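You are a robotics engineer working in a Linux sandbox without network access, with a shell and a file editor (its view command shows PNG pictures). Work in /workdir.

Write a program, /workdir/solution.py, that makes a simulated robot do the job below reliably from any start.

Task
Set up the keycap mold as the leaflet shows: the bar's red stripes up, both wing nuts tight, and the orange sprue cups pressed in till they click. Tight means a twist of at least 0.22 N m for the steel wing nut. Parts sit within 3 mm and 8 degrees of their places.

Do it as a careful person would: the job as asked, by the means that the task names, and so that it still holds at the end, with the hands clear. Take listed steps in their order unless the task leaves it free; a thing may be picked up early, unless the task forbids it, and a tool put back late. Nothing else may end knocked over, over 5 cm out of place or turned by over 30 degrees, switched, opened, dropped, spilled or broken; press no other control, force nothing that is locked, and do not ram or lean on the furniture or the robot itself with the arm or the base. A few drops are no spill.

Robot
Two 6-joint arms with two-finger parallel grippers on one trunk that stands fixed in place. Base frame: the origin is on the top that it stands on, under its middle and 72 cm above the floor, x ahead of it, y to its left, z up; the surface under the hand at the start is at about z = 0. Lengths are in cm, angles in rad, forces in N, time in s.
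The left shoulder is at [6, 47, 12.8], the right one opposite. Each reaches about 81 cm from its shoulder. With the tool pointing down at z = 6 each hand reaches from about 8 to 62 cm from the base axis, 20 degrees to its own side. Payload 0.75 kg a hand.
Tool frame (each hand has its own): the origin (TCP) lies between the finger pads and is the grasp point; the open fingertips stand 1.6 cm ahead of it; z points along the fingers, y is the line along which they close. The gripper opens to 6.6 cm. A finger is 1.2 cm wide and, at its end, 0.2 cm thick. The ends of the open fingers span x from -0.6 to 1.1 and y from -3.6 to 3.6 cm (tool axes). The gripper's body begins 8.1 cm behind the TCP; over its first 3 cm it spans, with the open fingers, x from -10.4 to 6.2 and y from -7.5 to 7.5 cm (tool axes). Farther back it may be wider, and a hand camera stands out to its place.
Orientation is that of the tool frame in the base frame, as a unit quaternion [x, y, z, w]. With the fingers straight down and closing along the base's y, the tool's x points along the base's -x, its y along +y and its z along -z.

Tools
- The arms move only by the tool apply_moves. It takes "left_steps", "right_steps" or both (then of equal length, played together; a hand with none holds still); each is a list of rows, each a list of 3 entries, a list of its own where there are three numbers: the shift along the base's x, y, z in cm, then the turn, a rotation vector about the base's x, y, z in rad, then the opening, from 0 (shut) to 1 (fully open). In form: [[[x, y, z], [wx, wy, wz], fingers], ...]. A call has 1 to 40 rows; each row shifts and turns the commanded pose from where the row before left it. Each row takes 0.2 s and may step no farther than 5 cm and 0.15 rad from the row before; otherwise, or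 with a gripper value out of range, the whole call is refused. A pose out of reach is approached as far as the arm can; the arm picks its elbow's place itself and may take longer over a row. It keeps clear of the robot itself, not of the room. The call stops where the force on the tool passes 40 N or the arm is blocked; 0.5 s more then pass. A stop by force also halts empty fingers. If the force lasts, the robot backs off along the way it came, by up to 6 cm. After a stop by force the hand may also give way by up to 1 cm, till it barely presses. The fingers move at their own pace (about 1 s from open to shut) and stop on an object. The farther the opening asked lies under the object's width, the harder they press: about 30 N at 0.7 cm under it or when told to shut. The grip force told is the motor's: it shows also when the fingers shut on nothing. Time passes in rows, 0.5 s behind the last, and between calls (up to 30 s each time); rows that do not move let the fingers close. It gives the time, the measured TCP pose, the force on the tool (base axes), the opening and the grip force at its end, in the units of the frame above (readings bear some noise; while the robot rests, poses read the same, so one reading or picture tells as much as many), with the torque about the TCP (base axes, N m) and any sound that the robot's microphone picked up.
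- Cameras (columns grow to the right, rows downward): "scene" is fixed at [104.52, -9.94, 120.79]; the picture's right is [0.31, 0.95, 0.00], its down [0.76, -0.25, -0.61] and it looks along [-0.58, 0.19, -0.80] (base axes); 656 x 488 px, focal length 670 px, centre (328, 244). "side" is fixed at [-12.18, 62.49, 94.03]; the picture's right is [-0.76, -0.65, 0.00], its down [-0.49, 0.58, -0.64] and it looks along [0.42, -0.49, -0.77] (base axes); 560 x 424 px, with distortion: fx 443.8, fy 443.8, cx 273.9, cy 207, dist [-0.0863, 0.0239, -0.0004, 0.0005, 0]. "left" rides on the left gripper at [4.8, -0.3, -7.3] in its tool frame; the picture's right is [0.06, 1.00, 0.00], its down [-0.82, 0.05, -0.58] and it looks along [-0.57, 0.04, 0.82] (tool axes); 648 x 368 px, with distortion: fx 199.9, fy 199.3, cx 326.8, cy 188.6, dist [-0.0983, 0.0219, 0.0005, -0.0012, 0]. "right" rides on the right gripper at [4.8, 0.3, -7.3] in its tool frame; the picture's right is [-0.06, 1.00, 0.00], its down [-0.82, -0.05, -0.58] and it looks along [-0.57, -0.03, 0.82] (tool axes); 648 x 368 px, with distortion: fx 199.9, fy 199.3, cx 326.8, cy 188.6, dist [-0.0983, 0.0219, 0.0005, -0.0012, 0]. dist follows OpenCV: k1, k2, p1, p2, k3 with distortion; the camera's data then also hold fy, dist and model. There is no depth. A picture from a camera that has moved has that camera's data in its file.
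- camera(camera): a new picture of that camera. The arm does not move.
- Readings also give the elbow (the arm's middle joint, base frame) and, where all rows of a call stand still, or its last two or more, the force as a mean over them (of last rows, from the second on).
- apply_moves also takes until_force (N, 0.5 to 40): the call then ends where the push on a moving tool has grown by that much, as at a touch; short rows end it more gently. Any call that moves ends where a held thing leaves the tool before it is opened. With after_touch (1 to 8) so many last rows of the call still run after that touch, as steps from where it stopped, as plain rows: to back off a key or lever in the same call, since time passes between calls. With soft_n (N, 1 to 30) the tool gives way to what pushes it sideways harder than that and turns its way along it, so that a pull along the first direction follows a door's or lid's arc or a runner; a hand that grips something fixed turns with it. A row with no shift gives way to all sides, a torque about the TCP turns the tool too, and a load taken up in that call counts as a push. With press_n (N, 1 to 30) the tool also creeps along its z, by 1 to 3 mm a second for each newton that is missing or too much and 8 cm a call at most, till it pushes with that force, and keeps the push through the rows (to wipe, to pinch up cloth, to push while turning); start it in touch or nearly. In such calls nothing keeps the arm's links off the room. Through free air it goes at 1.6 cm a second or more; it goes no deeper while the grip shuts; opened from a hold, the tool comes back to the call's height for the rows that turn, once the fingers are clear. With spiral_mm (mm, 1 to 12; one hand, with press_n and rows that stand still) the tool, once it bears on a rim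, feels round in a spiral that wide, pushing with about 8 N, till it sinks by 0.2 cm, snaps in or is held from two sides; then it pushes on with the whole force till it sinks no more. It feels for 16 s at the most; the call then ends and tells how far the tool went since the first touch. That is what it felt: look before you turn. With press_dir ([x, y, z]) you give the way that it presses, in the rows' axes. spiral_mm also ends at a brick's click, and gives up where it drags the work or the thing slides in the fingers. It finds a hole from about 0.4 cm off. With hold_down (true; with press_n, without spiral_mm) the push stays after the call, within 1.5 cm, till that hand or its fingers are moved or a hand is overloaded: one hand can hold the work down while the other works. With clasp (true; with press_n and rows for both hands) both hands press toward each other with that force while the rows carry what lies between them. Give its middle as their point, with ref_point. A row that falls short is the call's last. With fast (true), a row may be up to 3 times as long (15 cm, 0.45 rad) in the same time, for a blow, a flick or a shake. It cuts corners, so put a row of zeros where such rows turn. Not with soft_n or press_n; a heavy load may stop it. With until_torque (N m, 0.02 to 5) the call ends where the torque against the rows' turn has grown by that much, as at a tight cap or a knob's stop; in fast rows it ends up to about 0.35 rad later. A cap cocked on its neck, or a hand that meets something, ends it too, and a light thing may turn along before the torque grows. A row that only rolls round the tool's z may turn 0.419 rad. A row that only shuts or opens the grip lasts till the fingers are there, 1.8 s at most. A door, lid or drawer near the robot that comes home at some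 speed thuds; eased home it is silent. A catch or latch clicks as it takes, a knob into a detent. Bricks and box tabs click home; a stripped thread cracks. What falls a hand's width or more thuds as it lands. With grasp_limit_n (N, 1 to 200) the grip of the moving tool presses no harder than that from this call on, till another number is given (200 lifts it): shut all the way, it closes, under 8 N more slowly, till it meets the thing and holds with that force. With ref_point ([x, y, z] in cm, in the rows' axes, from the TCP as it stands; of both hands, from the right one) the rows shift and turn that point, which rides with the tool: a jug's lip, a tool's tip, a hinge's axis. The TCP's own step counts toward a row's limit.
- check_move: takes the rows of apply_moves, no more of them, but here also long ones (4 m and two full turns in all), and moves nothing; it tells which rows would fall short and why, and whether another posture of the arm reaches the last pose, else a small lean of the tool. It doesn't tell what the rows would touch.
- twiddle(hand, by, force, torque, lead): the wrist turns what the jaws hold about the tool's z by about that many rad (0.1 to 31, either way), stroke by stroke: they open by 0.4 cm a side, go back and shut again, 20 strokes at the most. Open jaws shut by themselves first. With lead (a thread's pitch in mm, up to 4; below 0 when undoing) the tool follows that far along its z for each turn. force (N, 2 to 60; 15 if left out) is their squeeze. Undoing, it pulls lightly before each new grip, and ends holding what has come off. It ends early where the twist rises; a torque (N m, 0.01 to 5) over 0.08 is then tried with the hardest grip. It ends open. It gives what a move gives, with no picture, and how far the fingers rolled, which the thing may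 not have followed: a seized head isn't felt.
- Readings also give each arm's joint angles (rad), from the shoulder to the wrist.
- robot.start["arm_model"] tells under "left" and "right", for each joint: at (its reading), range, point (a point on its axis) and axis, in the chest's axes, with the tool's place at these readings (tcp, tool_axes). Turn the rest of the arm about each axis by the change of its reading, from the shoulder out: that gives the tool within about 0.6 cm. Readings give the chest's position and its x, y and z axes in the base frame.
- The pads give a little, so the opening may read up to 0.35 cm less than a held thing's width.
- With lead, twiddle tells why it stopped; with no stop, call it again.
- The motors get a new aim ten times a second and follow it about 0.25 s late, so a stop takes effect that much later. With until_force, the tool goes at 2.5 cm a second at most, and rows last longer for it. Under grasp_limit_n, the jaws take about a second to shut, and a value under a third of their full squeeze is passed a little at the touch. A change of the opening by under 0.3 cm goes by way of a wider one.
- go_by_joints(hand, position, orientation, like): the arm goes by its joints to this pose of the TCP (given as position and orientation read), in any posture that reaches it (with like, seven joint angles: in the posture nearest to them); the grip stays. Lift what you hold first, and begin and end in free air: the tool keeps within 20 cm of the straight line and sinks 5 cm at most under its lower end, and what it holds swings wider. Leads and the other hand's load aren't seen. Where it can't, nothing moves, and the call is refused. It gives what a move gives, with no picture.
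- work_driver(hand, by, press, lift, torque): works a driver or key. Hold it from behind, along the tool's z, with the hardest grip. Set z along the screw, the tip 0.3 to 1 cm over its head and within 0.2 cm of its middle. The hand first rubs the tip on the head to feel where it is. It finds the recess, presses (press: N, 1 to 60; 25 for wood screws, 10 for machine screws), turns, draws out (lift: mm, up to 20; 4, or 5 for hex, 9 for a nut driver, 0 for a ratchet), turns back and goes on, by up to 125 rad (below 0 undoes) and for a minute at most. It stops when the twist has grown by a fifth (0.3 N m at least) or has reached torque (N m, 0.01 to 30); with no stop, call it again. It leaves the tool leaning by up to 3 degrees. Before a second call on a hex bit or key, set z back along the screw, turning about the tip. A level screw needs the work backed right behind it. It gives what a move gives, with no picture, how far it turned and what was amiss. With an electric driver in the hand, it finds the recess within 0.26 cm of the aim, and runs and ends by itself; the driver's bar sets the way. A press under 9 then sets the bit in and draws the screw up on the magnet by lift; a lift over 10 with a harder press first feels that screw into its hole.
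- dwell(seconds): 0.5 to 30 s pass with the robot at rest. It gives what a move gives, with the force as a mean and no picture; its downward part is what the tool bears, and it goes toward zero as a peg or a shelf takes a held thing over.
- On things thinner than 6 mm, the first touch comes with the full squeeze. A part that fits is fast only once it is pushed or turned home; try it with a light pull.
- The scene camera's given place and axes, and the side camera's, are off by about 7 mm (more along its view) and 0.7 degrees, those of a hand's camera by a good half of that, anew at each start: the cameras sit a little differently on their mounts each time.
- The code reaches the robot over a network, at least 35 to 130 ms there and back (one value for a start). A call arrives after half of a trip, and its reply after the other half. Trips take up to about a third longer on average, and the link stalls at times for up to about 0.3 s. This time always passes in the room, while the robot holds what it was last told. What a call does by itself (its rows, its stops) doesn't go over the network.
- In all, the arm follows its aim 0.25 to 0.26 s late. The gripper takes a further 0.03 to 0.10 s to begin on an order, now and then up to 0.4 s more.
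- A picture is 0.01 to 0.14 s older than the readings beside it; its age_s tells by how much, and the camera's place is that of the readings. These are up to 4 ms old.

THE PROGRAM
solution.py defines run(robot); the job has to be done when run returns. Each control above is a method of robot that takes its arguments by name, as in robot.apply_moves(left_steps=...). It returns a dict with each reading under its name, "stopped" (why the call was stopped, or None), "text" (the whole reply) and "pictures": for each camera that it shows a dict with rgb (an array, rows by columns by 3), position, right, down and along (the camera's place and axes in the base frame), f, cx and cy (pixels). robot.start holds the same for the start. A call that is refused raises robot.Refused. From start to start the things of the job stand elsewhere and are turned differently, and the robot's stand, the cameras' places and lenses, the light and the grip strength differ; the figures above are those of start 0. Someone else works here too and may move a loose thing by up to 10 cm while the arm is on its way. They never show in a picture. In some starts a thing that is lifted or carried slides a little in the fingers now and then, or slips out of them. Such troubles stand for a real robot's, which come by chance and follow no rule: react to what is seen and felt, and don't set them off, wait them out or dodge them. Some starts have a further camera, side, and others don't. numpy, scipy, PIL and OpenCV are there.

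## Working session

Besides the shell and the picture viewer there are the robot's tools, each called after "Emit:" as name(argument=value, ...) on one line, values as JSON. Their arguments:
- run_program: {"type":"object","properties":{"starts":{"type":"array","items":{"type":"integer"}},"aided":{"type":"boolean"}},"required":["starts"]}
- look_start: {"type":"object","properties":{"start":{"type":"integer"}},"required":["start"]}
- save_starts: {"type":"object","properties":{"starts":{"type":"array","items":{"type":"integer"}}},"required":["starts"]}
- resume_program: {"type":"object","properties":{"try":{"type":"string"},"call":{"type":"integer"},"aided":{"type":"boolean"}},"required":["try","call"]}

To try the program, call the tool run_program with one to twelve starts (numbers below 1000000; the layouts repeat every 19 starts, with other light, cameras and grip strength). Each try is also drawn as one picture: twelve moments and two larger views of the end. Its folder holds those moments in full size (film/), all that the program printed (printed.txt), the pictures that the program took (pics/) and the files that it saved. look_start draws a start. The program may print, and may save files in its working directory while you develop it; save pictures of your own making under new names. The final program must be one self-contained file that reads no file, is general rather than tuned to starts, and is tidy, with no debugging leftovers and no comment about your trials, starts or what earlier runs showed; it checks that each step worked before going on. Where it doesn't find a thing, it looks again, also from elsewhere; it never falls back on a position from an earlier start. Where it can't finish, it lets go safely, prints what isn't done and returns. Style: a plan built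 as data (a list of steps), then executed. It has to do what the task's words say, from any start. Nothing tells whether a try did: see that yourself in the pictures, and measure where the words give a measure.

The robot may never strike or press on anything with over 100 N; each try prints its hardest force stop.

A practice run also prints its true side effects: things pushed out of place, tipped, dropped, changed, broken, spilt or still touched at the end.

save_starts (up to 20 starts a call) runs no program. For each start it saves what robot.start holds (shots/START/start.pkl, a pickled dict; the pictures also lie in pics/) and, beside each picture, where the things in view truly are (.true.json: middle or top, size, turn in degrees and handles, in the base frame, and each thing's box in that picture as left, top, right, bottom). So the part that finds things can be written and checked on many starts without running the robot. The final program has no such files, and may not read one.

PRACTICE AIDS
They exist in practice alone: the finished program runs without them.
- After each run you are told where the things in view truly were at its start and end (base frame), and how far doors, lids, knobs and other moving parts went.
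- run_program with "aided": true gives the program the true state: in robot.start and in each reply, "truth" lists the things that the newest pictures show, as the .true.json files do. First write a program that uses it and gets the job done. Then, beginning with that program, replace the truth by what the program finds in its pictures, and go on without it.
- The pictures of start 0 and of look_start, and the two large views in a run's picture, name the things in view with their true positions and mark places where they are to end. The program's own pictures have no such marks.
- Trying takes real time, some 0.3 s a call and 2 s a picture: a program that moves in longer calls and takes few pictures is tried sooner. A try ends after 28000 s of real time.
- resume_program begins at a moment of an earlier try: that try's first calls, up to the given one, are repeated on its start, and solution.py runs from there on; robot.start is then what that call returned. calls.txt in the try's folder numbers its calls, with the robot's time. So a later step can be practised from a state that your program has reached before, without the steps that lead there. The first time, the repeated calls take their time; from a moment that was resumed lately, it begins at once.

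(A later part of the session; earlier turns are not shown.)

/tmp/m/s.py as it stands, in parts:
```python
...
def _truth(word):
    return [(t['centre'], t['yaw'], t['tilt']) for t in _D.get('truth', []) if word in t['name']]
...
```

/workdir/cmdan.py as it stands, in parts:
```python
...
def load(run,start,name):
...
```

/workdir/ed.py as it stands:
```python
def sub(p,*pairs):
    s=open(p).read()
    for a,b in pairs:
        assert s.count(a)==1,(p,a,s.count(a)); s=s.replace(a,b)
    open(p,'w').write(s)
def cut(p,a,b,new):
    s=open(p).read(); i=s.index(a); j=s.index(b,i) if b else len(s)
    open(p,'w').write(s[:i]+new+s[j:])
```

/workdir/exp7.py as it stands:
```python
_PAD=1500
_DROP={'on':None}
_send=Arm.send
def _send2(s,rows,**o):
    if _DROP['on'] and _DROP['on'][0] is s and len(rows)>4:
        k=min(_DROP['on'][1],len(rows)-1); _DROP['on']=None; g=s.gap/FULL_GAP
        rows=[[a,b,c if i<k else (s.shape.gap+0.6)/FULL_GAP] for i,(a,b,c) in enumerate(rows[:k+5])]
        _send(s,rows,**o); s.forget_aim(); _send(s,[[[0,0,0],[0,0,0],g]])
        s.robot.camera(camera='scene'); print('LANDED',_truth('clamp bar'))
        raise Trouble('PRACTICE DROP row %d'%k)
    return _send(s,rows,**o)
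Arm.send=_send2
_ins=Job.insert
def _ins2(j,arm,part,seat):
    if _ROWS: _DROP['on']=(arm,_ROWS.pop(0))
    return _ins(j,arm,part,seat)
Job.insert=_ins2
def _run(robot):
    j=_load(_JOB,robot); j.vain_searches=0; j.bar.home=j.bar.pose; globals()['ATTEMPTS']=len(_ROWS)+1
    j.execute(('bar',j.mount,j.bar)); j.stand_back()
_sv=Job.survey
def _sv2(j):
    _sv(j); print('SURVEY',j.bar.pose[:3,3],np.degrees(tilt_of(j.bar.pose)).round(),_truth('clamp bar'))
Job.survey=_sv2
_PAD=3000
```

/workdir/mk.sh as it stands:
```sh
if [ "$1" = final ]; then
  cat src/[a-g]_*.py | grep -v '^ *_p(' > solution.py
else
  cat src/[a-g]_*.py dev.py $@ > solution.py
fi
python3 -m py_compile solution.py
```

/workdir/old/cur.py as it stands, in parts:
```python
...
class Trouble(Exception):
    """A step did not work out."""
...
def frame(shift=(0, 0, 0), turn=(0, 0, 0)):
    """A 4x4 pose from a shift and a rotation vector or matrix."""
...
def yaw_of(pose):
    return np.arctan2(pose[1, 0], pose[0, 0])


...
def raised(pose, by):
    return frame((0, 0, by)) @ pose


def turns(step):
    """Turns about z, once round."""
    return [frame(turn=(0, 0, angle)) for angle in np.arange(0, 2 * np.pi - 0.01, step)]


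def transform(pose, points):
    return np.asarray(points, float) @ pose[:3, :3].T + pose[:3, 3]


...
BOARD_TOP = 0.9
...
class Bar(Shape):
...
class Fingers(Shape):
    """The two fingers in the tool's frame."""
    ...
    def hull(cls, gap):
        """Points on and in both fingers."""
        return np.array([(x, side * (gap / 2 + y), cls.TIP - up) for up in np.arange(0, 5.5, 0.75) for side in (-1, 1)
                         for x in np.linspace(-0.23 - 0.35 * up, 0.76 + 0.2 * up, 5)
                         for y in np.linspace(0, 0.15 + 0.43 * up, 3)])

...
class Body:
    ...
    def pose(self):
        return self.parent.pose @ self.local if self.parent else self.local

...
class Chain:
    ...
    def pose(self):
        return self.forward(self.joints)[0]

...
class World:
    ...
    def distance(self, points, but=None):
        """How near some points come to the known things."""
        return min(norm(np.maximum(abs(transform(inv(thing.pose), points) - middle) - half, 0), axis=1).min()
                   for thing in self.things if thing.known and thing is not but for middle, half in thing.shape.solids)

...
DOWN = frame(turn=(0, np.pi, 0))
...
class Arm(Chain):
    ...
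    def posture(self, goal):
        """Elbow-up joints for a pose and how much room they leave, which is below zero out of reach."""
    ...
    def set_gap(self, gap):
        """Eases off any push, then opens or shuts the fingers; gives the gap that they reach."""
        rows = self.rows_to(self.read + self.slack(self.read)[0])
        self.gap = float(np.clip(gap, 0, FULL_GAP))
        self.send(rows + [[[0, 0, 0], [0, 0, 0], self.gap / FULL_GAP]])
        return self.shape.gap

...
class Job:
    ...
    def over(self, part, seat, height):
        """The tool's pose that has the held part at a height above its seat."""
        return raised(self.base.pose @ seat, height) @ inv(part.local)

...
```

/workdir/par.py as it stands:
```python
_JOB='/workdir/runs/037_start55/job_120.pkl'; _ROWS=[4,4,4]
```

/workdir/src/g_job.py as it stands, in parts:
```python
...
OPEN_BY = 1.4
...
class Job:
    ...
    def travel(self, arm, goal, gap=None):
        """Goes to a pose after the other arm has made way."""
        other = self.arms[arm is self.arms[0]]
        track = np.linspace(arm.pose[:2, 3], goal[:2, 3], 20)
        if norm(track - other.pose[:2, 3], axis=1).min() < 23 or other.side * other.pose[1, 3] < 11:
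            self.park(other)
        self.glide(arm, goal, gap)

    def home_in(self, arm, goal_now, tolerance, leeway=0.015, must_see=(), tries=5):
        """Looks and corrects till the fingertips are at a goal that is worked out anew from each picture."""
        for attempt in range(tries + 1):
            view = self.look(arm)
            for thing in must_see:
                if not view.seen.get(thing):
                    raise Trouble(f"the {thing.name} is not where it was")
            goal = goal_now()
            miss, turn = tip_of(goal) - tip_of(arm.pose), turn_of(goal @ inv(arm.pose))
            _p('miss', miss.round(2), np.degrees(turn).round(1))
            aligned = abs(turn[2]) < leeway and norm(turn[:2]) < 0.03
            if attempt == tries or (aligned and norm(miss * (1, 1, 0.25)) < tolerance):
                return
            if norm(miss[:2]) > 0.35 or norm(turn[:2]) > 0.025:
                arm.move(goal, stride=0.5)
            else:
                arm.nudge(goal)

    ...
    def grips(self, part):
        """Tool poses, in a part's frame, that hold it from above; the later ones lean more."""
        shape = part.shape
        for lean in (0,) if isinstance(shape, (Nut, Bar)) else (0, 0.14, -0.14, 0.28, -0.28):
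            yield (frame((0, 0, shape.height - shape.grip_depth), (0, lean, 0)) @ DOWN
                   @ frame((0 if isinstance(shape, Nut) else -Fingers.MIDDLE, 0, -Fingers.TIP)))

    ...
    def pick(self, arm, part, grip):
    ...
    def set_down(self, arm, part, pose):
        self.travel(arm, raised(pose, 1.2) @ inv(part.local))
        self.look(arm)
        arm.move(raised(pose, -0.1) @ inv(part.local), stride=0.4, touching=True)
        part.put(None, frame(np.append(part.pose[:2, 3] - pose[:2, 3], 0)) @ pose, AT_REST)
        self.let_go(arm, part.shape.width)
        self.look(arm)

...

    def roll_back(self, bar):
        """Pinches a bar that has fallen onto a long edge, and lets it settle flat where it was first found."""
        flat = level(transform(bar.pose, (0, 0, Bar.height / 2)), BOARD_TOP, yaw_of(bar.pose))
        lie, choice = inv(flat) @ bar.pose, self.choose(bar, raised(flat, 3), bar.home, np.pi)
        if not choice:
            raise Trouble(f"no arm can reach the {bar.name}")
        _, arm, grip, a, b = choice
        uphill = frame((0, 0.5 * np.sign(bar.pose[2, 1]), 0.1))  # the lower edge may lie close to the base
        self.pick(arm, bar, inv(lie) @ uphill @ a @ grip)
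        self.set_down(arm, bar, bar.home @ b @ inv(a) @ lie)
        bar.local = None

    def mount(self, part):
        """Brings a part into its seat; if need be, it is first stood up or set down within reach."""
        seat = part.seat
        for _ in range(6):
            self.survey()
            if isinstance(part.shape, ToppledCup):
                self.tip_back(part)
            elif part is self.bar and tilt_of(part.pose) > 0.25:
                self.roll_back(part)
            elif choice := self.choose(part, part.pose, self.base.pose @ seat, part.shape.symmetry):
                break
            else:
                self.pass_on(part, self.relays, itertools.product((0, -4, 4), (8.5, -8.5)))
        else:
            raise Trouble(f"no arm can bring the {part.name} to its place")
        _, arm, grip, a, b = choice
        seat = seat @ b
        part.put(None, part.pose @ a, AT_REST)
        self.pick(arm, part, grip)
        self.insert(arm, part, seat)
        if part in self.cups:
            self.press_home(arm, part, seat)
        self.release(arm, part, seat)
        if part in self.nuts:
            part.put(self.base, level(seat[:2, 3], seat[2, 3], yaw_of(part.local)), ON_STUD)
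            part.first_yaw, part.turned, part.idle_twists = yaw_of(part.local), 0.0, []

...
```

Emit:
resume_program(try="037_start55", call=120, aided=true)

```text
start 55: the program ran to its end; ended at 232 s after 65 calls; force stops 1, the hardest at 42 N; side effects: none; picture: runs/040_start55/film.png
truly, at the start (base frame, cm): pink mold block middle [22.2, 20.5, 2.0], turned -86.0 degrees; small mold core middle [29.7, -25.5, 1.7], turned -93.0 degrees; teal mold block middle [26.2, 29.0, 2.0], turned -89.0 degrees; large mold core middle [21.7, -18.5, 1.7], turned -89.0 degrees; yellow mold block middle [30.2, 22.5, 2.0], turned -87.0 degrees; medium mold core middle [29.2, -17.5, 1.7], turned -91.0 degrees; mold clamp bar middle [18.7, 1.5, 2.3], turned -90.0 degrees; steel wing nut middle [38.2, 24.5, 1.9], turned -90.0 degrees; steel wing nut middle [38.2, 31.5, 1.9], turned -90.0 degrees; sprue cup middle [38.2, -22.5, 2.0], turned -90.0 degrees; sprue cup middle [38.2, -27.8, 2.0], turned -90.0 degrees; sprue cup middle [38.2, -33.1, 2.0], turned -90.0 degrees; mold clamp base middle [27.2, 1.5, 4.3], turned -90.0 degrees; keycap mold board middle [30.7, 1.5, 1.0], turned -90.0 degrees; yellow tray middle [27.2, -50.5, 1.5], turned -90.0 degrees; keycap mold leaflet middle [58.2, 43.5, 13.3], turned -90.0 degrees
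truly, at the end (base frame, cm): pink mold block middle [27.2, 7.5, 3.2], turned -90.0 degrees; small mold core middle [27.2, 7.4, 4.5], turned -90.0 degrees; teal mold block middle [32.2, 1.4, 3.4], turned -93.0 degrees; large mold core middle [33.0, 1.1, 1.7], turned -98.0 degrees; yellow mold block middle [27.3, -4.4, 3.2], turned -90.0 degrees; medium mold core middle [27.2, -4.5, 4.5], turned -90.0 degrees; mold clamp bar middle [22.5, 1.3, 2.0], turned -90.0 degrees; steel wing nut middle [38.2, 24.5, 1.9], turned -90.0 degrees; steel wing nut middle [38.2, 31.5, 1.9], turned -90.0 degrees; sprue cup middle [38.2, -22.5, 2.0], turned -90.0 degrees; sprue cup middle [38.2, -27.8, 2.0], turned -90.0 degrees; sprue cup middle [38.2, -33.1, 2.0], turned -90.0 degrees; yellow tray middle [27.2, -50.5, 1.5], turned -90.0 degrees; keycap mold leaflet middle [58.2, 43.5, 13.3], turned -90.0 degrees; mold clamp base middle [27.2, 1.5, 4.3], turned -90.0 degrees; keycap mold board middle [30.7, 1.5, 1.0], turned -90.0 degrees
                                                                                                                                                                                                                                                                                                                                                                                                                                                                                                                                                                                                                                                                                                                                                                                                                                                                                                                                                                                                                                                                                                                                                                                                                                                                                                                                                                                                               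                                                                                                                                                                                                                                                                                                                                                                                                                                                                                                                                                                                                                                                                                                                                                                                                                                                                                                                                                                                                                                                                                                                                                                            real 176
```

```bash
cd /workdir; grep -v 'look [lr] *$' runs/040_start55/printed.txt | sed 's/ co[a-z]*:[0-9/!]*//g; s/ [a-z]*bl:[0-9/!]*//g; s/ spcu.:[0-9/!]*//g; s/ winu.:[0-9/!]*//g; s/  */ /g' | cut -c1-140 | head -90
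```

```text
== STEP bar call 0
SURVEY [18.873 1.245 1.919] 0.0 []
 pick clamp bar left 0.0
 [3 t148] look l base:100 bar:100
 [5 t149] look l base:96 bar:100
 miss [-0.06 0.06 -0.13] [ 0.2 -0.1 0. ]
LANDED [([20.5, 1.2, 2.3], -91.0, 0)]
Trying to bar: PRACTICE DROP row 4
 LOST clamp bar from [18.872 1.243 1.92 ] hand [27.315 1.118 10.862] call 9
 [15 t162] look l base:100
SURVEY [20.733 0.961 1.878] 0.0 [([20.5, 1.2, 2.3], -91.0, 0)]
 pick clamp bar left 0.0
 [17 t168] look l base:98 bar:100
 [19 t169] look l base:97 bar:100
 miss [-0.08 0.02 -0.03] [ 0. -0.1 0.1]
LANDED [([22.4, 1.3, 1.9], -90.0, 27)]
Trying to bar: PRACTICE DROP row 4
 LOST clamp bar from [20.725 0.978 1.889] hand [27.406 1.102 10.693] call 23
 [29 t182] look l base:93
SURVEY [22.829 1.002 1.498] 28.0 [([22.4, 1.3, 1.9], -90.0, 27)]
 pick clamp bar right 28.0
 [32 t189] look r base:91 bar:100
 [34 t191] look r base:98 bar:100
 miss [ 0.88 -0.5 -0.96] [-0.8 -0. -0.4]
 [36 t193] look r base:100 bar:100
 miss [ 0.85 -0.55 -0.9 ] [-0.9 0. -0.4]
 [38 t194] look r base:98 bar:100
 miss [ 0.84 -0.58 -0.86] [-0.8 0.1 -0.5]
 [40 t196] look r base:98 bar:100
 miss [ 0.81 -0.62 -0.84] [-1. 0.1 -0.6]
 [42 t198] look r base:100 bar:100
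 miss [ 0.8 -0.64 -0.83] [-1. 0.1 -0.7]
 [44 t199] look r base:100 bar:100
 miss [ 0.8 -0.66 -0.85] [-1.2 -0.2 -0.6]
Trying to bar: the clamp bar is not in the fingers
 [51 t211] look l base:92
SURVEY [22.876 1.006 1.546] 28.0 [([22.5, 1.3, 2.0], -90.0, 28)]
 pick clamp bar right 28.0
 [54 t218] look r base:97 bar:100
 [56 t220] look r base:96 bar:100
 miss [-0.42 0.11 -0.88] [-0.1 0.2 0.6]
 [58 t222] look r base:97 bar:100
 miss [-0.43 0.11 -0.88] [-0.4 0.4 0.6]
 [60 t223] look r base:92 bar:100
 miss [-0.44 0.11 -0.89] [-0.4 0.3 0.6]
 [62 t225] look r base:91 bar:100
 miss [-0.44 0.11 -0.88] [-0.4 0.3 0.6]
 >> 63 apply_moves {'stopped': 'stopped in row 3 (right hand): the force on the tool passed its limit at 42 N (the readings are from after t
Trying to bar: stopped in row 3 (right hand): the force on the tool passed its limit at 42 N (the readings are from after the stop); the com
 >> 64 apply_moves {'stops so far': '1, the hardest at 42 N'}
 >> 65 apply_moves {'stops so far': '1, the hardest at 42 N'}
 real 176
```

```bash
cd /workdir && python3 - <<'E'
import pickle,numpy as np
np.set_printoptions(precision=2,suppress=True,linewidth=200)
log=pickle.load(open('runs/040_start55/dev.pkl','rb'))[0]
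for i,(n,k,r) in enumerate(log):
    if i>=30 and n!='camera' and 'right_steps' in k:
        s=k['right_steps']; print(i+1,len(s),np.sum([x[0] for x in s],0),round(s[-1][2]*6.6,1),r['right_position'],r['right_contact_force'],r['right_grip_width'],r['stopped'] or '')
print(np.cumsum([x[0] for x in log[-1][1]['right_steps']],0)[:6])
E
```

```text
31 18 [ -0.74  36.09 -10.46] 4.4 [22.77, 1.13, 5.85] [-0.8, -0.4, 4.0] 4.36 
33 4 [ 0.46 -0.01 -2.45] 4.4 [22.06, 1.69, 4.1] [-6.3, -3.8, 13.4] 4.3 
35 4 [ 0.74 -0.37 -0.66] 4.4 [22.11, 1.72, 4.05] [-7.2, -2.7, 18.3] 4.25 
37 4 [ 0.66 -0.36 -0.62] 4.4 [22.12, 1.76, 4.02] [-9.9, -3.6, 20.8] 4.24 
39 4 [ 0.69 -0.32 -0.25] 4.4 [22.13, 1.81, 3.98] [-11.4, -4.6, 25.7] 4.2 
41 4 [ 0.66 -0.32 -0.27] 4.4 [22.15, 1.83, 3.97] [-14.3, -3.5, 25.7] 4.18 
43 4 [ 0.65 -0.32 -0.25] 4.4 [22.17, 1.86, 3.99] [-16.1, -3.6, 26.2] 4.16 
45 2 [-0.38  0.62  1.48] 1.8 [23.12, 1.82, 4.04] [-8.5, 3.0, 15.5] 1.96 
46 2 [ 0.96 -0.04  0.06] 5.0 [21.91, 1.88, 4.15] [-20.2, -8.7, 19.2] 4.66 
47 5 [-1.17  0.09  3.97] 5.0 [23.22, 0.94, 5.5] [-4.5, 3.7, 0.2] 4.88 
48 18 [  1.52 -13.9   14.3 ] 6.6 [27.6, -13.36, 20.22] [1.8, 2.4, 1.1] 6.58 
53 18 [ -4.19  14.78 -15.53] 4.4 [23.45, 1.11, 5.46] [-0.4, 0.7, 1.3] 4.38 
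55 4 [-0.25  0.05 -2.63] 4.4 [23.42, 1.08, 3.99] [-0.8, -5.2, 17.6] 4.36 
57 3 [-0.06  0.21 -0.26] 4.4 [23.43, 1.08, 3.99] [-2.2, -9.9, 20.5] 4.34 
59 3 [-0.07  0.18 -0.46] 4.4 [23.44, 1.08, 3.99] [-4.3, -14.7, 23.6] 4.33 
61 3 [-0.22 -0.21 -0.87] 4.4 [23.44, 1.09, 3.98] [-4.4, -15.7, 29.5] 4.32 
63 3 [-0.15 -0.02 -0.66] 4.4 [23.43, 1.1, 4.01] [-0.2, 0.8, 1.1] 4.39 stopped in row 3 (right hand): the force on the tool passed its limit at 42 N (the readings are from after the stop); the commanded pose is now the measured one
65 18 [  0.05 -36.34  11.04] 4.4 [23.67, -34.83, 15.91] [1.0, 1.3, 0.4] 4.38 
[[ -0.01   0.04   4.31]
 [ -0.1   -0.13   7.75]
 [  0.11  -3.15   7.6 ]
 [  0.1   -5.92   7.81]
 [  0.1   -8.69   8.04]
 [  0.09 -11.45   8.28]]
```

View /workdir/runs/040_start55/ov_062.jpg

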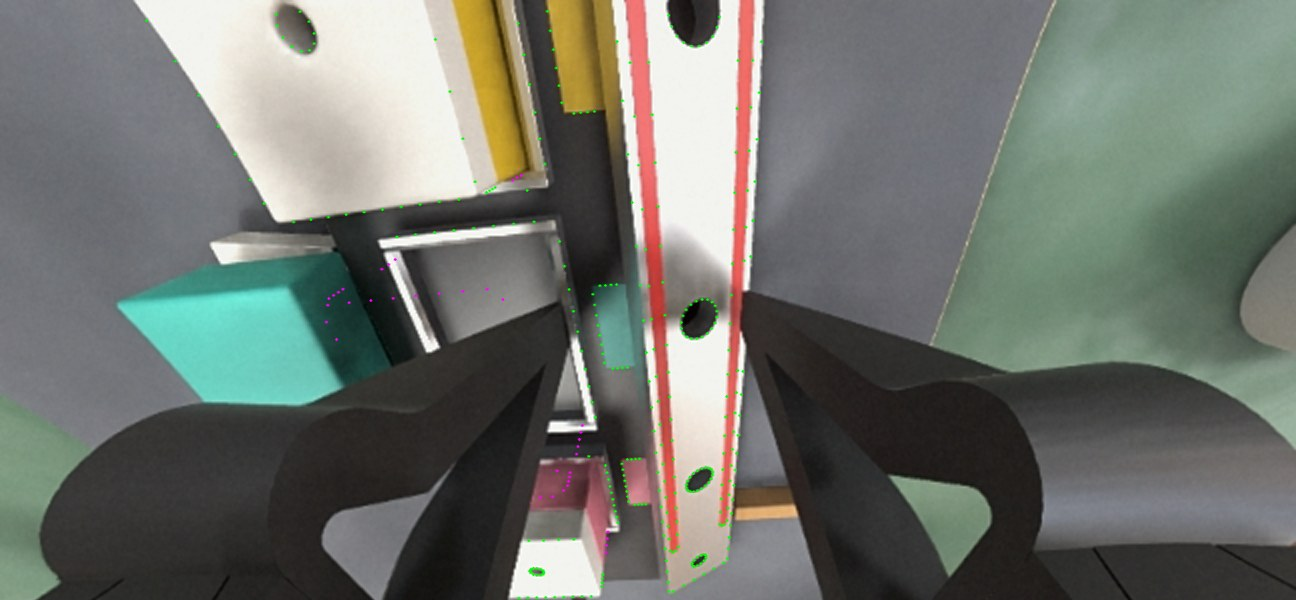

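```bash
cd /workdir && grep -h '   miss' runs/03[07]_*/printed.txt runs/035*/printed.txt | python3 -c "
import sys,numpy as np
a=np.array([[float(x) for x in l.split('[')[1].split(']')[0].split()] for l in sys.stdin]); print(len(a),np.sort(a[:,2])[:12])"
python3 - <<'E'
from ed import *
cut('src/g_job.py','    def roll_back(self, bar):','    def mount(self, part):','''    def pinches(self, bar):
        """Grips of a bar that leans on something, ever more upright. The lower finger keeps close to the bar."""
        uphill = np.sign(bar.pose[2, 1])
        for roll, depth in ((0.1, 0.25), (0.26, 0.3), (0.45, 0.6), (0.6, 0.8)):
            tips = frame((0, 0, Bar.height / 2), (-uphill * roll, 0, 0)) @ frame((0, 0.45 * uphill, -depth))
            yield from (tips @ turn @ DOWN @ frame((0, 0, -Fingers.TIP)) for turn in turns(np.pi))

    def roll_back(self, bar):
        """Takes a bar that has fallen onto a long edge, and lets it settle flat where it was first found."""
        for grip, arm, turn in itertools.product(self.pinches(bar), self.arms, turns(np.pi)):
            here, there = bar.pose @ grip, bar.home @ turn @ next(self.grips(bar))
            fingers = transform(here, Fingers.hull(Bar.width + 0.8 * OPEN_BY))
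            free = min(self.world.distance(fingers, bar), fingers[:, 2].min() - BOARD_TOP)
            rooms = [arm.posture(raised(tool, 5))[1] for tool in (here, there)]
            if min(free, *rooms) > 0 and abs(yaw_of(there @ inv(here))) < np.pi / 2:
                self.pick(arm, bar, grip)
                self.set_down(arm, bar, raised(there, 0.3) @ inv(grip))
                bar.local = None
                return
        raise Trouble(f"the fingers cannot get around the {bar.name}")

''')
sub('src/g_job.py',
('''        shape = part.shape
        self.travel(arm, raised(part.pose @ grip, shape.grip_depth + 1.7), shape.width + OPEN_BY)
''','''        shape, tool = part.shape, part.pose @ grip
        above = tool @ frame((shape.grip_depth + 1.7) * tool[2, :3] * (1, 0, 1))  # upward in the fingers' plane
        self.travel(arm, above, shape.width + OPEN_BY)
'''),
('''            aligned = abs''','''            if attempt and miss[2] < -0.7:
                raise Trouble(f"something is in the {arm.name} hand's way")
            aligned = abs'''))
E
grep -n -A3 'raise Trouble(f"the fingers cannot' src/g_job.py; cat src/[a-g]_*.py > old/cur.py; cp old/cur.py old/s041.py; sed -i 's/_ROWS=.*/_ROWS=[4,4,4,4]/' par.py; sed -i 's/len(_ROWS)+1/len(_ROWS)+2/' exp7.py; sh mk.sh exp7.py par.py
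cat > bl.sh <<'E'
grep -v 'look [lr] *$' runs/$1/printed.txt | sed 's/ co[a-z]*:[0-9/!]*//g; s/ [a-z]*bl:[0-9/!]*//g; s/ spcu.:[0-9/!]*//g; s/ winu.:[0-9/!]*//g; s/ base:[0-9]*//; s/  */ /g' | grep -v 'look [lr] *$\|bar:\(100\|9.\)$' | cut -c1-140 | head -${2:-90}
E
```

```text
2331 [-0.52 -0.47 -0.44 -0.42 -0.41 -0.38 -0.38 -0.38 -0.38 -0.37 -0.36 -0.36]
353:        raise Trouble(f"the fingers cannot get around the {bar.name}")
354-
355-    def mount(self, part):
356-        """Brings a part into its seat; if need be, it is first stood up or set down within reach."""
```

Emit:
resume_program(try="037_start55", call=120, aided=true)

```text
start 55: the program ran to its end; ended at 299 s after 109 calls; force stops 0; side effects: none; picture: runs/041_start55/film.png
truly, at the start (base frame, cm): pink mold block middle [22.2, 20.5, 2.0], turned -86.0 degrees; small mold core middle [29.7, -25.5, 1.7], turned -93.0 degrees; teal mold block middle [26.2, 29.0, 2.0], turned -89.0 degrees; large mold core middle [21.7, -18.5, 1.7], turned -89.0 degrees; yellow mold block middle [30.2, 22.5, 2.0], turned -87.0 degrees; medium mold core middle [29.2, -17.5, 1.7], turned -91.0 degrees; mold clamp bar middle [18.7, 1.5, 2.3], turned -90.0 degrees; steel wing nut middle [38.2, 24.5, 1.9], turned -90.0 degrees; steel wing nut middle [38.2, 31.5, 1.9], turned -90.0 degrees; sprue cup middle [38.2, -22.5, 2.0], turned -90.0 degrees; sprue cup middle [38.2, -27.8, 2.0], turned -90.0 degrees; sprue cup middle [38.2, -33.1, 2.0], turned -90.0 degrees; mold clamp base middle [27.2, 1.5, 4.3], turned -90.0 degrees; keycap mold board middle [30.7, 1.5, 1.0], turned -90.0 degrees; yellow tray middle [27.2, -50.5, 1.5], turned -90.0 degrees; keycap mold leaflet middle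 [58.2, 43.5, 13.3], turned -90.0 degrees
truly, at the end (base frame, cm): pink mold block middle [27.2, 7.5, 3.2], turned -90.0 degrees; small mold core middle [27.2, 7.4, 4.5], turned -90.0 degrees; teal mold block middle [27.2, 1.5, 3.2], turned -90.0 degrees; large mold core middle [27.2, 1.4, 4.5], turned -90.0 degrees; yellow mold block middle [27.2, -4.5, 3.2], turned -90.0 degrees; medium mold core middle [27.2, -4.5, 4.5], turned -90.0 degrees; mold clamp bar middle [27.2, 1.4, 5.7], turned -90.0 degrees; steel wing nut middle [38.2, 24.5, 1.9], turned -90.0 degrees; steel wing nut middle [38.2, 31.5, 1.9], turned -90.0 degrees; sprue cup middle [38.2, -22.5, 2.0], turned -90.0 degrees; sprue cup middle [38.2, -27.8, 2.0], turned -90.0 degrees; sprue cup middle [38.2, -33.1, 2.0], turned -90.0 degrees; yellow tray middle [27.2, -50.5, 1.5], turned -90.0 degrees; keycap mold leaflet middle [58.2, 43.5, 13.3], turned -90.0 degrees; mold clamp base middle [27.2, 1.5, 4.3], turned -90.0 degrees; keycap mold board middle [30.7, 1.5, 1.0], turned -90.0 degrees
                                                                                                                                                                                                                                                                                                                                                                                                                                                                                                                                                                                                                                                                                                                                                                                                                                                                                                                                                                                                                                                                                                                                                                                                                                                                                                                                                                     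                                                                                                                                                                                                                                                                                                                                                                                                                                                                                                                                                                                                                                                                                                                                                                                                                                                                                                                                                                                                                                                                                                                                                                                                                      real 249
```

```bash
cd /workdir; sh bl.sh 041_start55
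```

```text
== STEP bar call 0
SURVEY [18.873 1.245 1.919] 0.0 []
 pick clamp bar left 0.0
 miss [-0.05 0.08 -0.04] [0.1 0.1 0.1]
LANDED [([20.5, 1.3, 2.3], -90.0, 0)]
Trying to bar: PRACTICE DROP row 4
 LOST clamp bar from [18.869 1.245 1.922] hand [27.379 0.915 10.811] call 9
SURVEY [20.723 1.063 1.856] 0.0 [([20.5, 1.3, 2.3], -90.0, 0)]
 pick clamp bar left 0.0
 miss [-0.1 0.01 -0.01] [ 0.2 0.2 -0.1]
LANDED [([22.5, 1.4, 2.0], -90.0, 28)]
Trying to bar: PRACTICE DROP row 4
 LOST clamp bar from [20.707 1.1 1.871] hand [27.437 1.075 10.727] call 23
SURVEY [22.854 1.099 1.516] 28.0 [([22.5, 1.4, 2.0], -90.0, 28)]
 pick clamp bar right 6.0
 miss [-0.03 -0.06 -0.06] [-0.1 0.3 0.1]
 [41 t201] look r bar:98/4
SURVEY [18.497 1.366 1.868] 0.0 [([18.3, 1.6, 2.3], -90.0, 0)]
 pick clamp bar left 0.0
 miss [-0.1 -0.07 -0.06] [ 0.1 -0.1 0.2]
LANDED [([20.5, 1.5, 2.3], -91.0, 0)]
Trying to bar: PRACTICE DROP row 4
 LOST clamp bar from [18.497 1.388 1.882] hand [27.364 1.124 10.764] call 52
SURVEY [20.71 1.18 1.845] 0.0 [([20.5, 1.5, 2.3], -91.0, 0)]
 pick clamp bar left 0.0
 miss [-0.2 0.03 0.04] [0.2 0.2 0. ]
 miss [ 0.05 -0. 0.06] [ 0.2 -0.4 -0. ]
LANDED [([22.5, 1.4, 2.0], -90.0, 28)]
Trying to bar: PRACTICE DROP row 4
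 LOST clamp bar from [20.696 1.206 1.868] hand [27.546 1.239 10.744] call 68
SURVEY [22.878 1.136 1.579] 29.0 [([22.5, 1.4, 2.0], -90.0, 28)]
 pick clamp bar right 6.0
 miss [ 0.03 -0.12 -0.08] [-0.2 0.2 0.1]
 [86 t266] look r bar:97/4
SURVEY [18.498 1.359 1.839] 0.0 [([18.3, 1.7, 2.3], -90.0, 0)]
 pick clamp bar left 0.0
 miss [ 0.03 -0.07 -0.04] [ 0. -0. 0.1]
 held [-0.13 -0. -0.07 -0. -0. -0. ]
 miss [-0.11 0.01 0.03] [-0.1 -0.1 0.1]
 miss [ 0.03 -0.04 0.04] [-0.3 -0.5 -0. ]
 down [ 0.03 0.002 1.759 -0.011 0.012 0. ] [-0.2, 1.3, -1.8]
 down [ 0.035 0.011 -0.017 0.002 -0. -0.002] [0.7, -2.3, 2.3]
 left [ 0.052 0.019 -0.054 -0.002 0.002 -0.001] -0.03
 real 249
```

```bash
cd /workdir && python3 - <<'E'
from ed import *
sub('exp7.py',('''    if _ROWS: _DROP''','''    if _ROWS and _ROWS[0]>10:
        x=_ROWS.pop(0); j.travel(arm,frame((x-27.2,0,0))@j.over(part,seat,0 if x<23.5 else 3)); g=arm.gap; arm.set_gap(3.8); arm.set_gap(g)
        arm.robot.camera(camera='scene'); print('LANDED',_truth('clamp bar')); raise Trouble('PRACTICE DROP at %s'%x)
    if _ROWS: _DROP'''))
E
cp old/cur.py old/s042.py; sed -i 's/_ROWS=.*/_ROWS=[21.1,21.6,22.0,23.2,5]/' par.py; sh mk.sh exp7.py par.py
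```

```text
(no output)
```

Emit:
resume_program(try="037_start55", call=120, aided=true)

```text
start 55: the program ran to its end; ended at 174 s after 28 calls; force stops 0; side effects: none; picture: runs/042_start55/film.png
truly, at the start (base frame, cm): pink mold block middle [22.2, 20.5, 2.0], turned -86.0 degrees; small mold core middle [29.7, -25.5, 1.7], turned -93.0 degrees; teal mold block middle [26.2, 29.0, 2.0], turned -89.0 degrees; large mold core middle [21.7, -18.5, 1.7], turned -89.0 degrees; yellow mold block middle [30.2, 22.5, 2.0], turned -87.0 degrees; medium mold core middle [29.2, -17.5, 1.7], turned -91.0 degrees; mold clamp bar middle [18.7, 1.5, 2.3], turned -90.0 degrees; steel wing nut middle [38.2, 24.5, 1.9], turned -90.0 degrees; steel wing nut middle [38.2, 31.5, 1.9], turned -90.0 degrees; sprue cup middle [38.2, -22.5, 2.0], turned -90.0 degrees; sprue cup middle [38.2, -27.8, 2.0], turned -90.0 degrees; sprue cup middle [38.2, -33.1, 2.0], turned -90.0 degrees; mold clamp base middle [27.2, 1.5, 4.3], turned -90.0 degrees; keycap mold board middle [30.7, 1.5, 1.0], turned -90.0 degrees; yellow tray middle [27.2, -50.5, 1.5], turned -90.0 degrees; keycap mold leaflet middle [58.2, 43.5, 13.3], turned -90.0 degrees
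truly, at the end (base frame, cm): pink mold block middle [27.2, 7.5, 3.2], turned -90.0 degrees; small mold core middle [27.2, 7.4, 4.5], turned -90.0 degrees; teal mold block middle [27.2, 1.5, 3.2], turned -90.0 degrees; large mold core middle [27.2, 1.4, 4.5], turned -90.0 degrees; yellow mold block middle [27.2, -4.5, 3.2], turned -90.0 degrees; medium mold core middle [27.2, -4.5, 4.5], turned -90.0 degrees; mold clamp bar middle [21.6, 1.6, 2.0], turned -91.0 degrees; steel wing nut middle [38.2, 24.5, 1.9], turned -90.0 degrees; steel wing nut middle [38.2, 31.5, 1.9], turned -90.0 degrees; sprue cup middle [38.2, -22.5, 2.0], turned -90.0 degrees; sprue cup middle [38.2, -27.8, 2.0], turned -90.0 degrees; sprue cup middle [38.2, -33.1, 2.0], turned -90.0 degrees; yellow tray middle [27.2, -50.5, 1.5], turned -90.0 degrees; keycap mold leaflet middle [58.2, 43.5, 13.3], turned -90.0 degrees; mold clamp base middle [27.2, 1.5, 4.3], turned -90.0 degrees; keycap mold board middle [30.7, 1.5, 1.0], turned -90.0 degrees
                                                                                                                                                                                                                                                                                                                                                                                                                                                                                                                                                                                                                                                                                                                                                                                                                                                                                                                                                                                                                                                                                                                                                                                                                                                                                                                                                                                                               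                                                                                                                                                                                                                                                                                                                                                                                                                                                                                                                                                                                                                                                                                                                                                                                                                                                                                                                                                                                                                                                                                                                                                                             real 60
```

```bash
cd /workdir; sh bl.sh 042_start55 | grep -v LOST
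```

```text
== STEP bar call 0
SURVEY [18.873 1.245 1.919] 0.0 []
 pick clamp bar left 0.0
 miss [-0.01 0.06 -0.06] [0.2 0.2 0.2]
LANDED [([21.6, 1.6, 2.0], -91.0, 27)]
Trying to bar: PRACTICE DROP at 21.1
SURVEY [21.597 1.306 1.569] 27.0 [([21.6, 1.6, 2.0], -91.0, 27)]
Trying to bar: the fingers cannot get around the clamp bar
SURVEY [21.592 1.313 1.584] 27.0 [([21.6, 1.6, 2.0], -91.0, 27)]
Trying to bar: the fingers cannot get around the clamp bar
SURVEY [21.593 1.311 1.579] 27.0 [([21.6, 1.6, 2.0], -91.0, 27)]
Trying to bar: the fingers cannot get around the clamp bar
SURVEY [21.594 1.309 1.574] 27.0 [([21.6, 1.6, 2.0], -91.0, 27)]
Trying to bar: the fingers cannot get around the clamp bar
SURVEY [21.594 1.309 1.575] 27.0 [([21.6, 1.6, 2.0], -91.0, 27)]
Trying to bar: the fingers cannot get around the clamp bar
SURVEY [21.594 1.309 1.575] 27.0 [([21.6, 1.6, 2.0], -91.0, 27)]
Trying to bar: the fingers cannot get around the clamp bar
 real 60
```

```bash
cd /workdir && sed -i 's/Fingers.hull(Bar.width + 0.8 \* OPEN_BY))/Fingers.hull(Bar.width + 0.4 * OPEN_BY))  # they may brush against the base/' src/g_job.py && cat src/[a-g]_*.py > old/cur.py; cp old/cur.py old/s043.py; sh mk.sh exp7.py par.py
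```

```text
(no output)
```

Emit:
resume_program(try="037_start55", call=120, aided=true)

```text
start 55: the program ran to its end; ended at 471 s after 214 calls; force stops 0; side effects: none; picture: runs/043_start55/film.png
truly, at the start (base frame, cm): pink mold block middle [22.2, 20.5, 2.0], turned -86.0 degrees; small mold core middle [29.7, -25.5, 1.7], turned -93.0 degrees; teal mold block middle [26.2, 29.0, 2.0], turned -89.0 degrees; large mold core middle [21.7, -18.5, 1.7], turned -89.0 degrees; yellow mold block middle [30.2, 22.5, 2.0], turned -87.0 degrees; medium mold core middle [29.2, -17.5, 1.7], turned -91.0 degrees; mold clamp bar middle [18.7, 1.5, 2.3], turned -90.0 degrees; steel wing nut middle [38.2, 24.5, 1.9], turned -90.0 degrees; steel wing nut middle [38.2, 31.5, 1.9], turned -90.0 degrees; sprue cup middle [38.2, -22.5, 2.0], turned -90.0 degrees; sprue cup middle [38.2, -27.8, 2.0], turned -90.0 degrees; sprue cup middle [38.2, -33.1, 2.0], turned -90.0 degrees; mold clamp base middle [27.2, 1.5, 4.3], turned -90.0 degrees; keycap mold board middle [30.7, 1.5, 1.0], turned -90.0 degrees; yellow tray middle [27.2, -50.5, 1.5], turned -90.0 degrees; keycap mold leaflet middle [58.2, 43.5, 13.3], turned -90.0 degrees
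truly, at the end (base frame, cm): pink mold block middle [27.2, 7.5, 3.2], turned -90.0 degrees; small mold core middle [27.2, 7.4, 4.5], turned -90.0 degrees; teal mold block middle [27.2, 1.5, 3.2], turned -90.0 degrees; large mold core middle [27.2, 1.4, 4.5], turned -90.0 degrees; yellow mold block middle [27.2, -4.5, 3.2], turned -90.0 degrees; medium mold core middle [27.2, -4.5, 4.5], turned -90.0 degrees; mold clamp bar middle [21.6, 1.7, 2.4], turned -90.0 degrees; steel wing nut middle [38.2, 24.5, 1.9], turned -90.0 degrees; steel wing nut middle [38.2, 31.5, 1.9], turned -90.0 degrees; sprue cup middle [38.2, -22.5, 2.0], turned -90.0 degrees; sprue cup middle [38.2, -27.8, 2.0], turned -90.0 degrees; sprue cup middle [38.2, -33.1, 2.0], turned -90.0 degrees; yellow tray middle [27.2, -50.5, 1.5], turned -90.0 degrees; keycap mold leaflet middle [58.2, 43.5, 13.3], turned -90.0 degrees; mold clamp base middle [27.2, 1.5, 4.3], turned -90.0 degrees; keycap mold board middle [30.7, 1.5, 1.0], turned -90.0 degrees
                                                                                                                                                                                                                                                                                                                                                                                                                                                                                                                                                                                                                                                                                                                                                                                                                                                                                                                                                                                                                                                                                                                                                                                                                                                                                                                                                                                                               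                                                                                                                                                                                                                                                                                                                                                                                                                                                                                                                                                                                                                                                                                                                                                                                                                                                                                                                                                                                                                                                                                                                                                                            real 534
```

```bash
cd /workdir; sh bl.sh 043_start55 | grep -v LOST
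```

```text
== STEP bar call 0
SURVEY [18.873 1.245 1.919] 0.0 []
 pick clamp bar left 0.0
 miss [-0.03 0.08 -0.1 ] [0.2 0.2 0.1]
LANDED [([21.4, 1.7, 2.1], -90.0, 34)]
Trying to bar: PRACTICE DROP at 21.1
SURVEY [21.332 1.397 1.689] 34.0 [([21.4, 1.7, 2.1], -90.0, 34)]
 pick clamp bar left 26.0
 miss [-0.03 0.1 -0.14] [0.3 0.5 0.1]
Trying to bar: the clamp bar is not in the fingers
Trying to bar: not found: clamp bar
Trying to bar: not found: clamp bar
Trying to bar: not found: clamp bar
Trying to bar: not found: clamp bar
Trying to bar: not found: clamp bar
 real 534
```

```bash
cd /workdir && python3 - <<'E'
import pickle,numpy as np
np.set_printoptions(precision=2,suppress=True,linewidth=200)
log=pickle.load(open('runs/043_start55/dev.pkl','rb'))[0]
for i,(n,k,r) in enumerate(log[14:30],14):
    if n!='camera' and 'left_steps' in k:
        s=k['left_steps']; print(i+1,len(s),np.sum([x[0] for x in s],0),round(s[-1][2]*6.6,1),r['left_position'],r['left_contact_force'],r['left_grip_width'],r['stopped'] or '')
    elif n=='camera': print(i+1,[(t['centre'],t['tilt']) for t in r['truth'] if 'clamp bar' in t['name']])
E
```

```text
15 1 [ 0.29 -0.05 -0.23] 6.6 [24.77, 12.43, 21.09] [-0.3, 0.3, 0.0] 6.56 
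16 [([21.4, 1.7, 2.1], 34)]
17 18 [ -3.66 -11.05 -15.82] 4.4 [21.52, 1.58, 5.79] [-0.5, 0.9, -0.1] 4.36 
18 [([21.4, 1.7, 2.1], 34)]
19 4 [-0.46  0.13 -2.39] 4.4 [21.13, 1.71, 3.46] [-0.2, -0.5, 1.9] 4.36 
20 [([21.4, 1.7, 2.1], 34)]
21 2 [ 0.36 -0.2   0.86] 1.8 [21.52, 1.7, 3.65] [0.5, -1.0, -0.4] 1.82 
22 2 [ 0.39 -0.    0.2 ] 5.0 [20.94, 1.69, 3.74] [-2.5, 1.2, -0.9] 5.0 
23 5 [-0.51 -0.08  3.85] 5.0 [20.9, 1.78, 6.63] [0.9, -0.5, 0.2] 5.03 
24 18 [ 3.74 11.44 13.42] 6.6 [24.88, 12.32, 20.97] [0.8, -2.1, 0.6] 6.6 
25 [([21.6, 1.7, 2.4], 90)]
26 1 [ 0.15 -0.36 -0.02] 6.6 [24.87, 12.36, 21.0] [-0.7, 1.3, -0.7] 6.6 
27 [([21.6, 1.7, 2.4], 90)]
29 [([21.6, 1.7, 2.4], 90)]
30 8 [ 8.74 14.06 -4.16] 6.6 [33.73, 26.18, 17.08] [1.6, -0.9, -0.2] 6.6 
```

```bash
cd /workdir && sed -i 's/(0.45, 0.6), (0.6, 0.8))/(0.45, 0.85), (0.55, 1.0))/; s/0.45 \* uphill/0.4 * uphill/; s/Bar.width + 0.4 \* OPEN_BY/Bar.width + 0.3/' src/g_job.py && cat src/[a-g]_*.py > old/cur.py; cp old/cur.py old/s044.py; cat >> exp7.py <<'E'
_lo=Job.lookouts
Job.lookouts=lambda j,a:_lo(j,a)[:1]
E
sh mk.sh exp7.py par.py
```

```text
(no output)
```

Emit:
resume_program(try="037_start55", call=120, aided=true)

```text
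start 55: the program ran to its end; ended at 191 s after 40 calls; force stops 0; side effects: none; picture: runs/044_start55/film.png
truly, at the start (base frame, cm): pink mold block middle [22.2, 20.5, 2.0], turned -86.0 degrees; small mold core middle [29.7, -25.5, 1.7], turned -93.0 degrees; teal mold block middle [26.2, 29.0, 2.0], turned -89.0 degrees; large mold core middle [21.7, -18.5, 1.7], turned -89.0 degrees; yellow mold block middle [30.2, 22.5, 2.0], turned -87.0 degrees; medium mold core middle [29.2, -17.5, 1.7], turned -91.0 degrees; mold clamp bar middle [18.7, 1.5, 2.3], turned -90.0 degrees; steel wing nut middle [38.2, 24.5, 1.9], turned -90.0 degrees; steel wing nut middle [38.2, 31.5, 1.9], turned -90.0 degrees; sprue cup middle [38.2, -22.5, 2.0], turned -90.0 degrees; sprue cup middle [38.2, -27.8, 2.0], turned -90.0 degrees; sprue cup middle [38.2, -33.1, 2.0], turned -90.0 degrees; mold clamp base middle [27.2, 1.5, 4.3], turned -90.0 degrees; keycap mold board middle [30.7, 1.5, 1.0], turned -90.0 degrees; yellow tray middle [27.2, -50.5, 1.5], turned -90.0 degrees; keycap mold leaflet middle [58.2, 43.5, 13.3], turned -90.0 degrees
truly, at the end (base frame, cm): pink mold block middle [27.2, 7.5, 3.2], turned -90.0 degrees; small mold core middle [27.2, 7.4, 4.5], turned -90.0 degrees; teal mold block middle [27.2, 1.5, 3.2], turned -90.0 degrees; large mold core middle [27.2, 1.4, 4.5], turned -90.0 degrees; yellow mold block middle [27.2, -4.5, 3.2], turned -90.0 degrees; medium mold core middle [27.2, -4.5, 4.5], turned -90.0 degrees; mold clamp bar middle [21.2, 1.7, 2.2], turned -90.0 degrees; steel wing nut middle [38.2, 24.5, 1.9], turned -90.0 degrees; steel wing nut middle [38.2, 31.5, 1.9], turned -90.0 degrees; sprue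 cup middle [38.2, -22.5, 2.0], turned -90.0 degrees; sprue cup middle [38.2, -27.8, 2.0], turned -90.0 degrees; sprue cup middle [38.2, -33.1, 2.0], turned -90.0 degrees; yellow tray middle [27.2, -50.5, 1.5], turned -90.0 degrees; keycap mold leaflet middle [58.2, 43.5, 13.3], turned -90.0 degrees; mold clamp base middle [27.2, 1.5, 4.3], turned -90.0 degrees; keycap mold board middle [30.7, 1.5, 1.0], turned -90.0 degrees
                                                                                                                                                                                                                                                                                                                                                                                                                                                                                                                                                                                                                                                                                                                                                                                                                                                                                                                                                                                                                                                                                                                                                                                                                                                                                                                                                                                                                                                                                                                                                                                                                                                                                                                                                                                                                                                                                                                                                                                                                                                   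                                                                                                                                                                                                                                                                                                                                                                                                                                                                                                                                         real 80
```

```bash
cd /workdir; sh bl.sh 044_start55 | grep -v LOST
```

```text
== STEP bar call 0
SURVEY [18.873 1.245 1.919] 0.0 []
 pick clamp bar left 0.0
 miss [-0.03 0.08 -0.1 ] [0.2 0.2 0.1]
LANDED [([21.4, 1.5, 2.1], -90.0, 33)]
Trying to bar: PRACTICE DROP at 21.1
SURVEY [21.352 1.269 1.64 ] 33.0 [([21.4, 1.5, 2.1], -90.0, 33)]
 pick clamp bar left 26.0
 miss [ 0.1 0.09 -0.21] [0. 0.4 0.2]
 miss [ 0.11 0.01 -0.18] [-0.2 0.5 0.3]
 >> 24 apply_moves {'stopped': 'stopped in row 4 (left hand): the held thing left the tool; the commanded pose is now the measured one'}
Trying to bar: stopped in row 4 (left hand): the held thing left the tool; the commanded pose is now the measured one
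SURVEY [21.133 1.483 1.766] 41.0 [([21.2, 1.7, 2.2], -90.0, 41)]
Trying to bar: the fingers cannot get around the clamp bar
SURVEY [21.131 1.48 1.764] 41.0 [([21.2, 1.7, 2.2], -90.0, 41)]
Trying to bar: the fingers cannot get around the clamp bar
SURVEY [21.131 1.48 1.762] 41.0 [([21.2, 1.7, 2.2], -90.0, 41)]
Trying to bar: the fingers cannot get around the clamp bar
SURVEY [21.131 1.477 1.756] 41.0 [([21.2, 1.7, 2.2], -90.0, 41)]
Trying to bar: the fingers cannot get around the clamp bar
SURVEY [21.131 1.477 1.755] 41.0 [([21.2, 1.7, 2.2], -90.0, 41)]
Trying to bar: the fingers cannot get around the clamp bar
 real 80
```

```bash
cd /workdir && cat mk.sh && wc -l src/*.py && diff <(cat src/[a-g]_*.py) old/s041.py
```

```text
if [ "$1" = final ]; then
  cat src/[a-g]_*.py | grep -v '^ *_p(' > solution.py
else
  cat src/[a-g]_*.py dev.py $@ > solution.py
fi
python3 -m py_compile solution.py
   89 src/a_geometry.py
  224 src/b_kit.py
  165 src/c_vision.py
  225 src/d_world.py
  158 src/e_find.py
  166 src/f_arm.py
  519 src/g_job.py
 1546 total
1364,1365c1364,1365
<         for roll, depth in ((0.1, 0.25), (0.26, 0.3), (0.45, 0.85), (0.55, 1.0)):
<             tips = frame((0, 0, Bar.height / 2), (-uphill * roll, 0, 0)) @ frame((0, 0.4 * uphill, -depth))
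---
>         for roll, depth in ((0.1, 0.25), (0.26, 0.3), (0.45, 0.6), (0.6, 0.8)):
>             tips = frame((0, 0, Bar.height / 2), (-uphill * roll, 0, 0)) @ frame((0, 0.45 * uphill, -depth))
1372c1372
<             fingers = transform(here, Fingers.hull(Bar.width + 0.3))  # they may brush against the base
---
>             fingers = transform(here, Fingers.hull(Bar.width + 0.8 * OPEN_BY))
```

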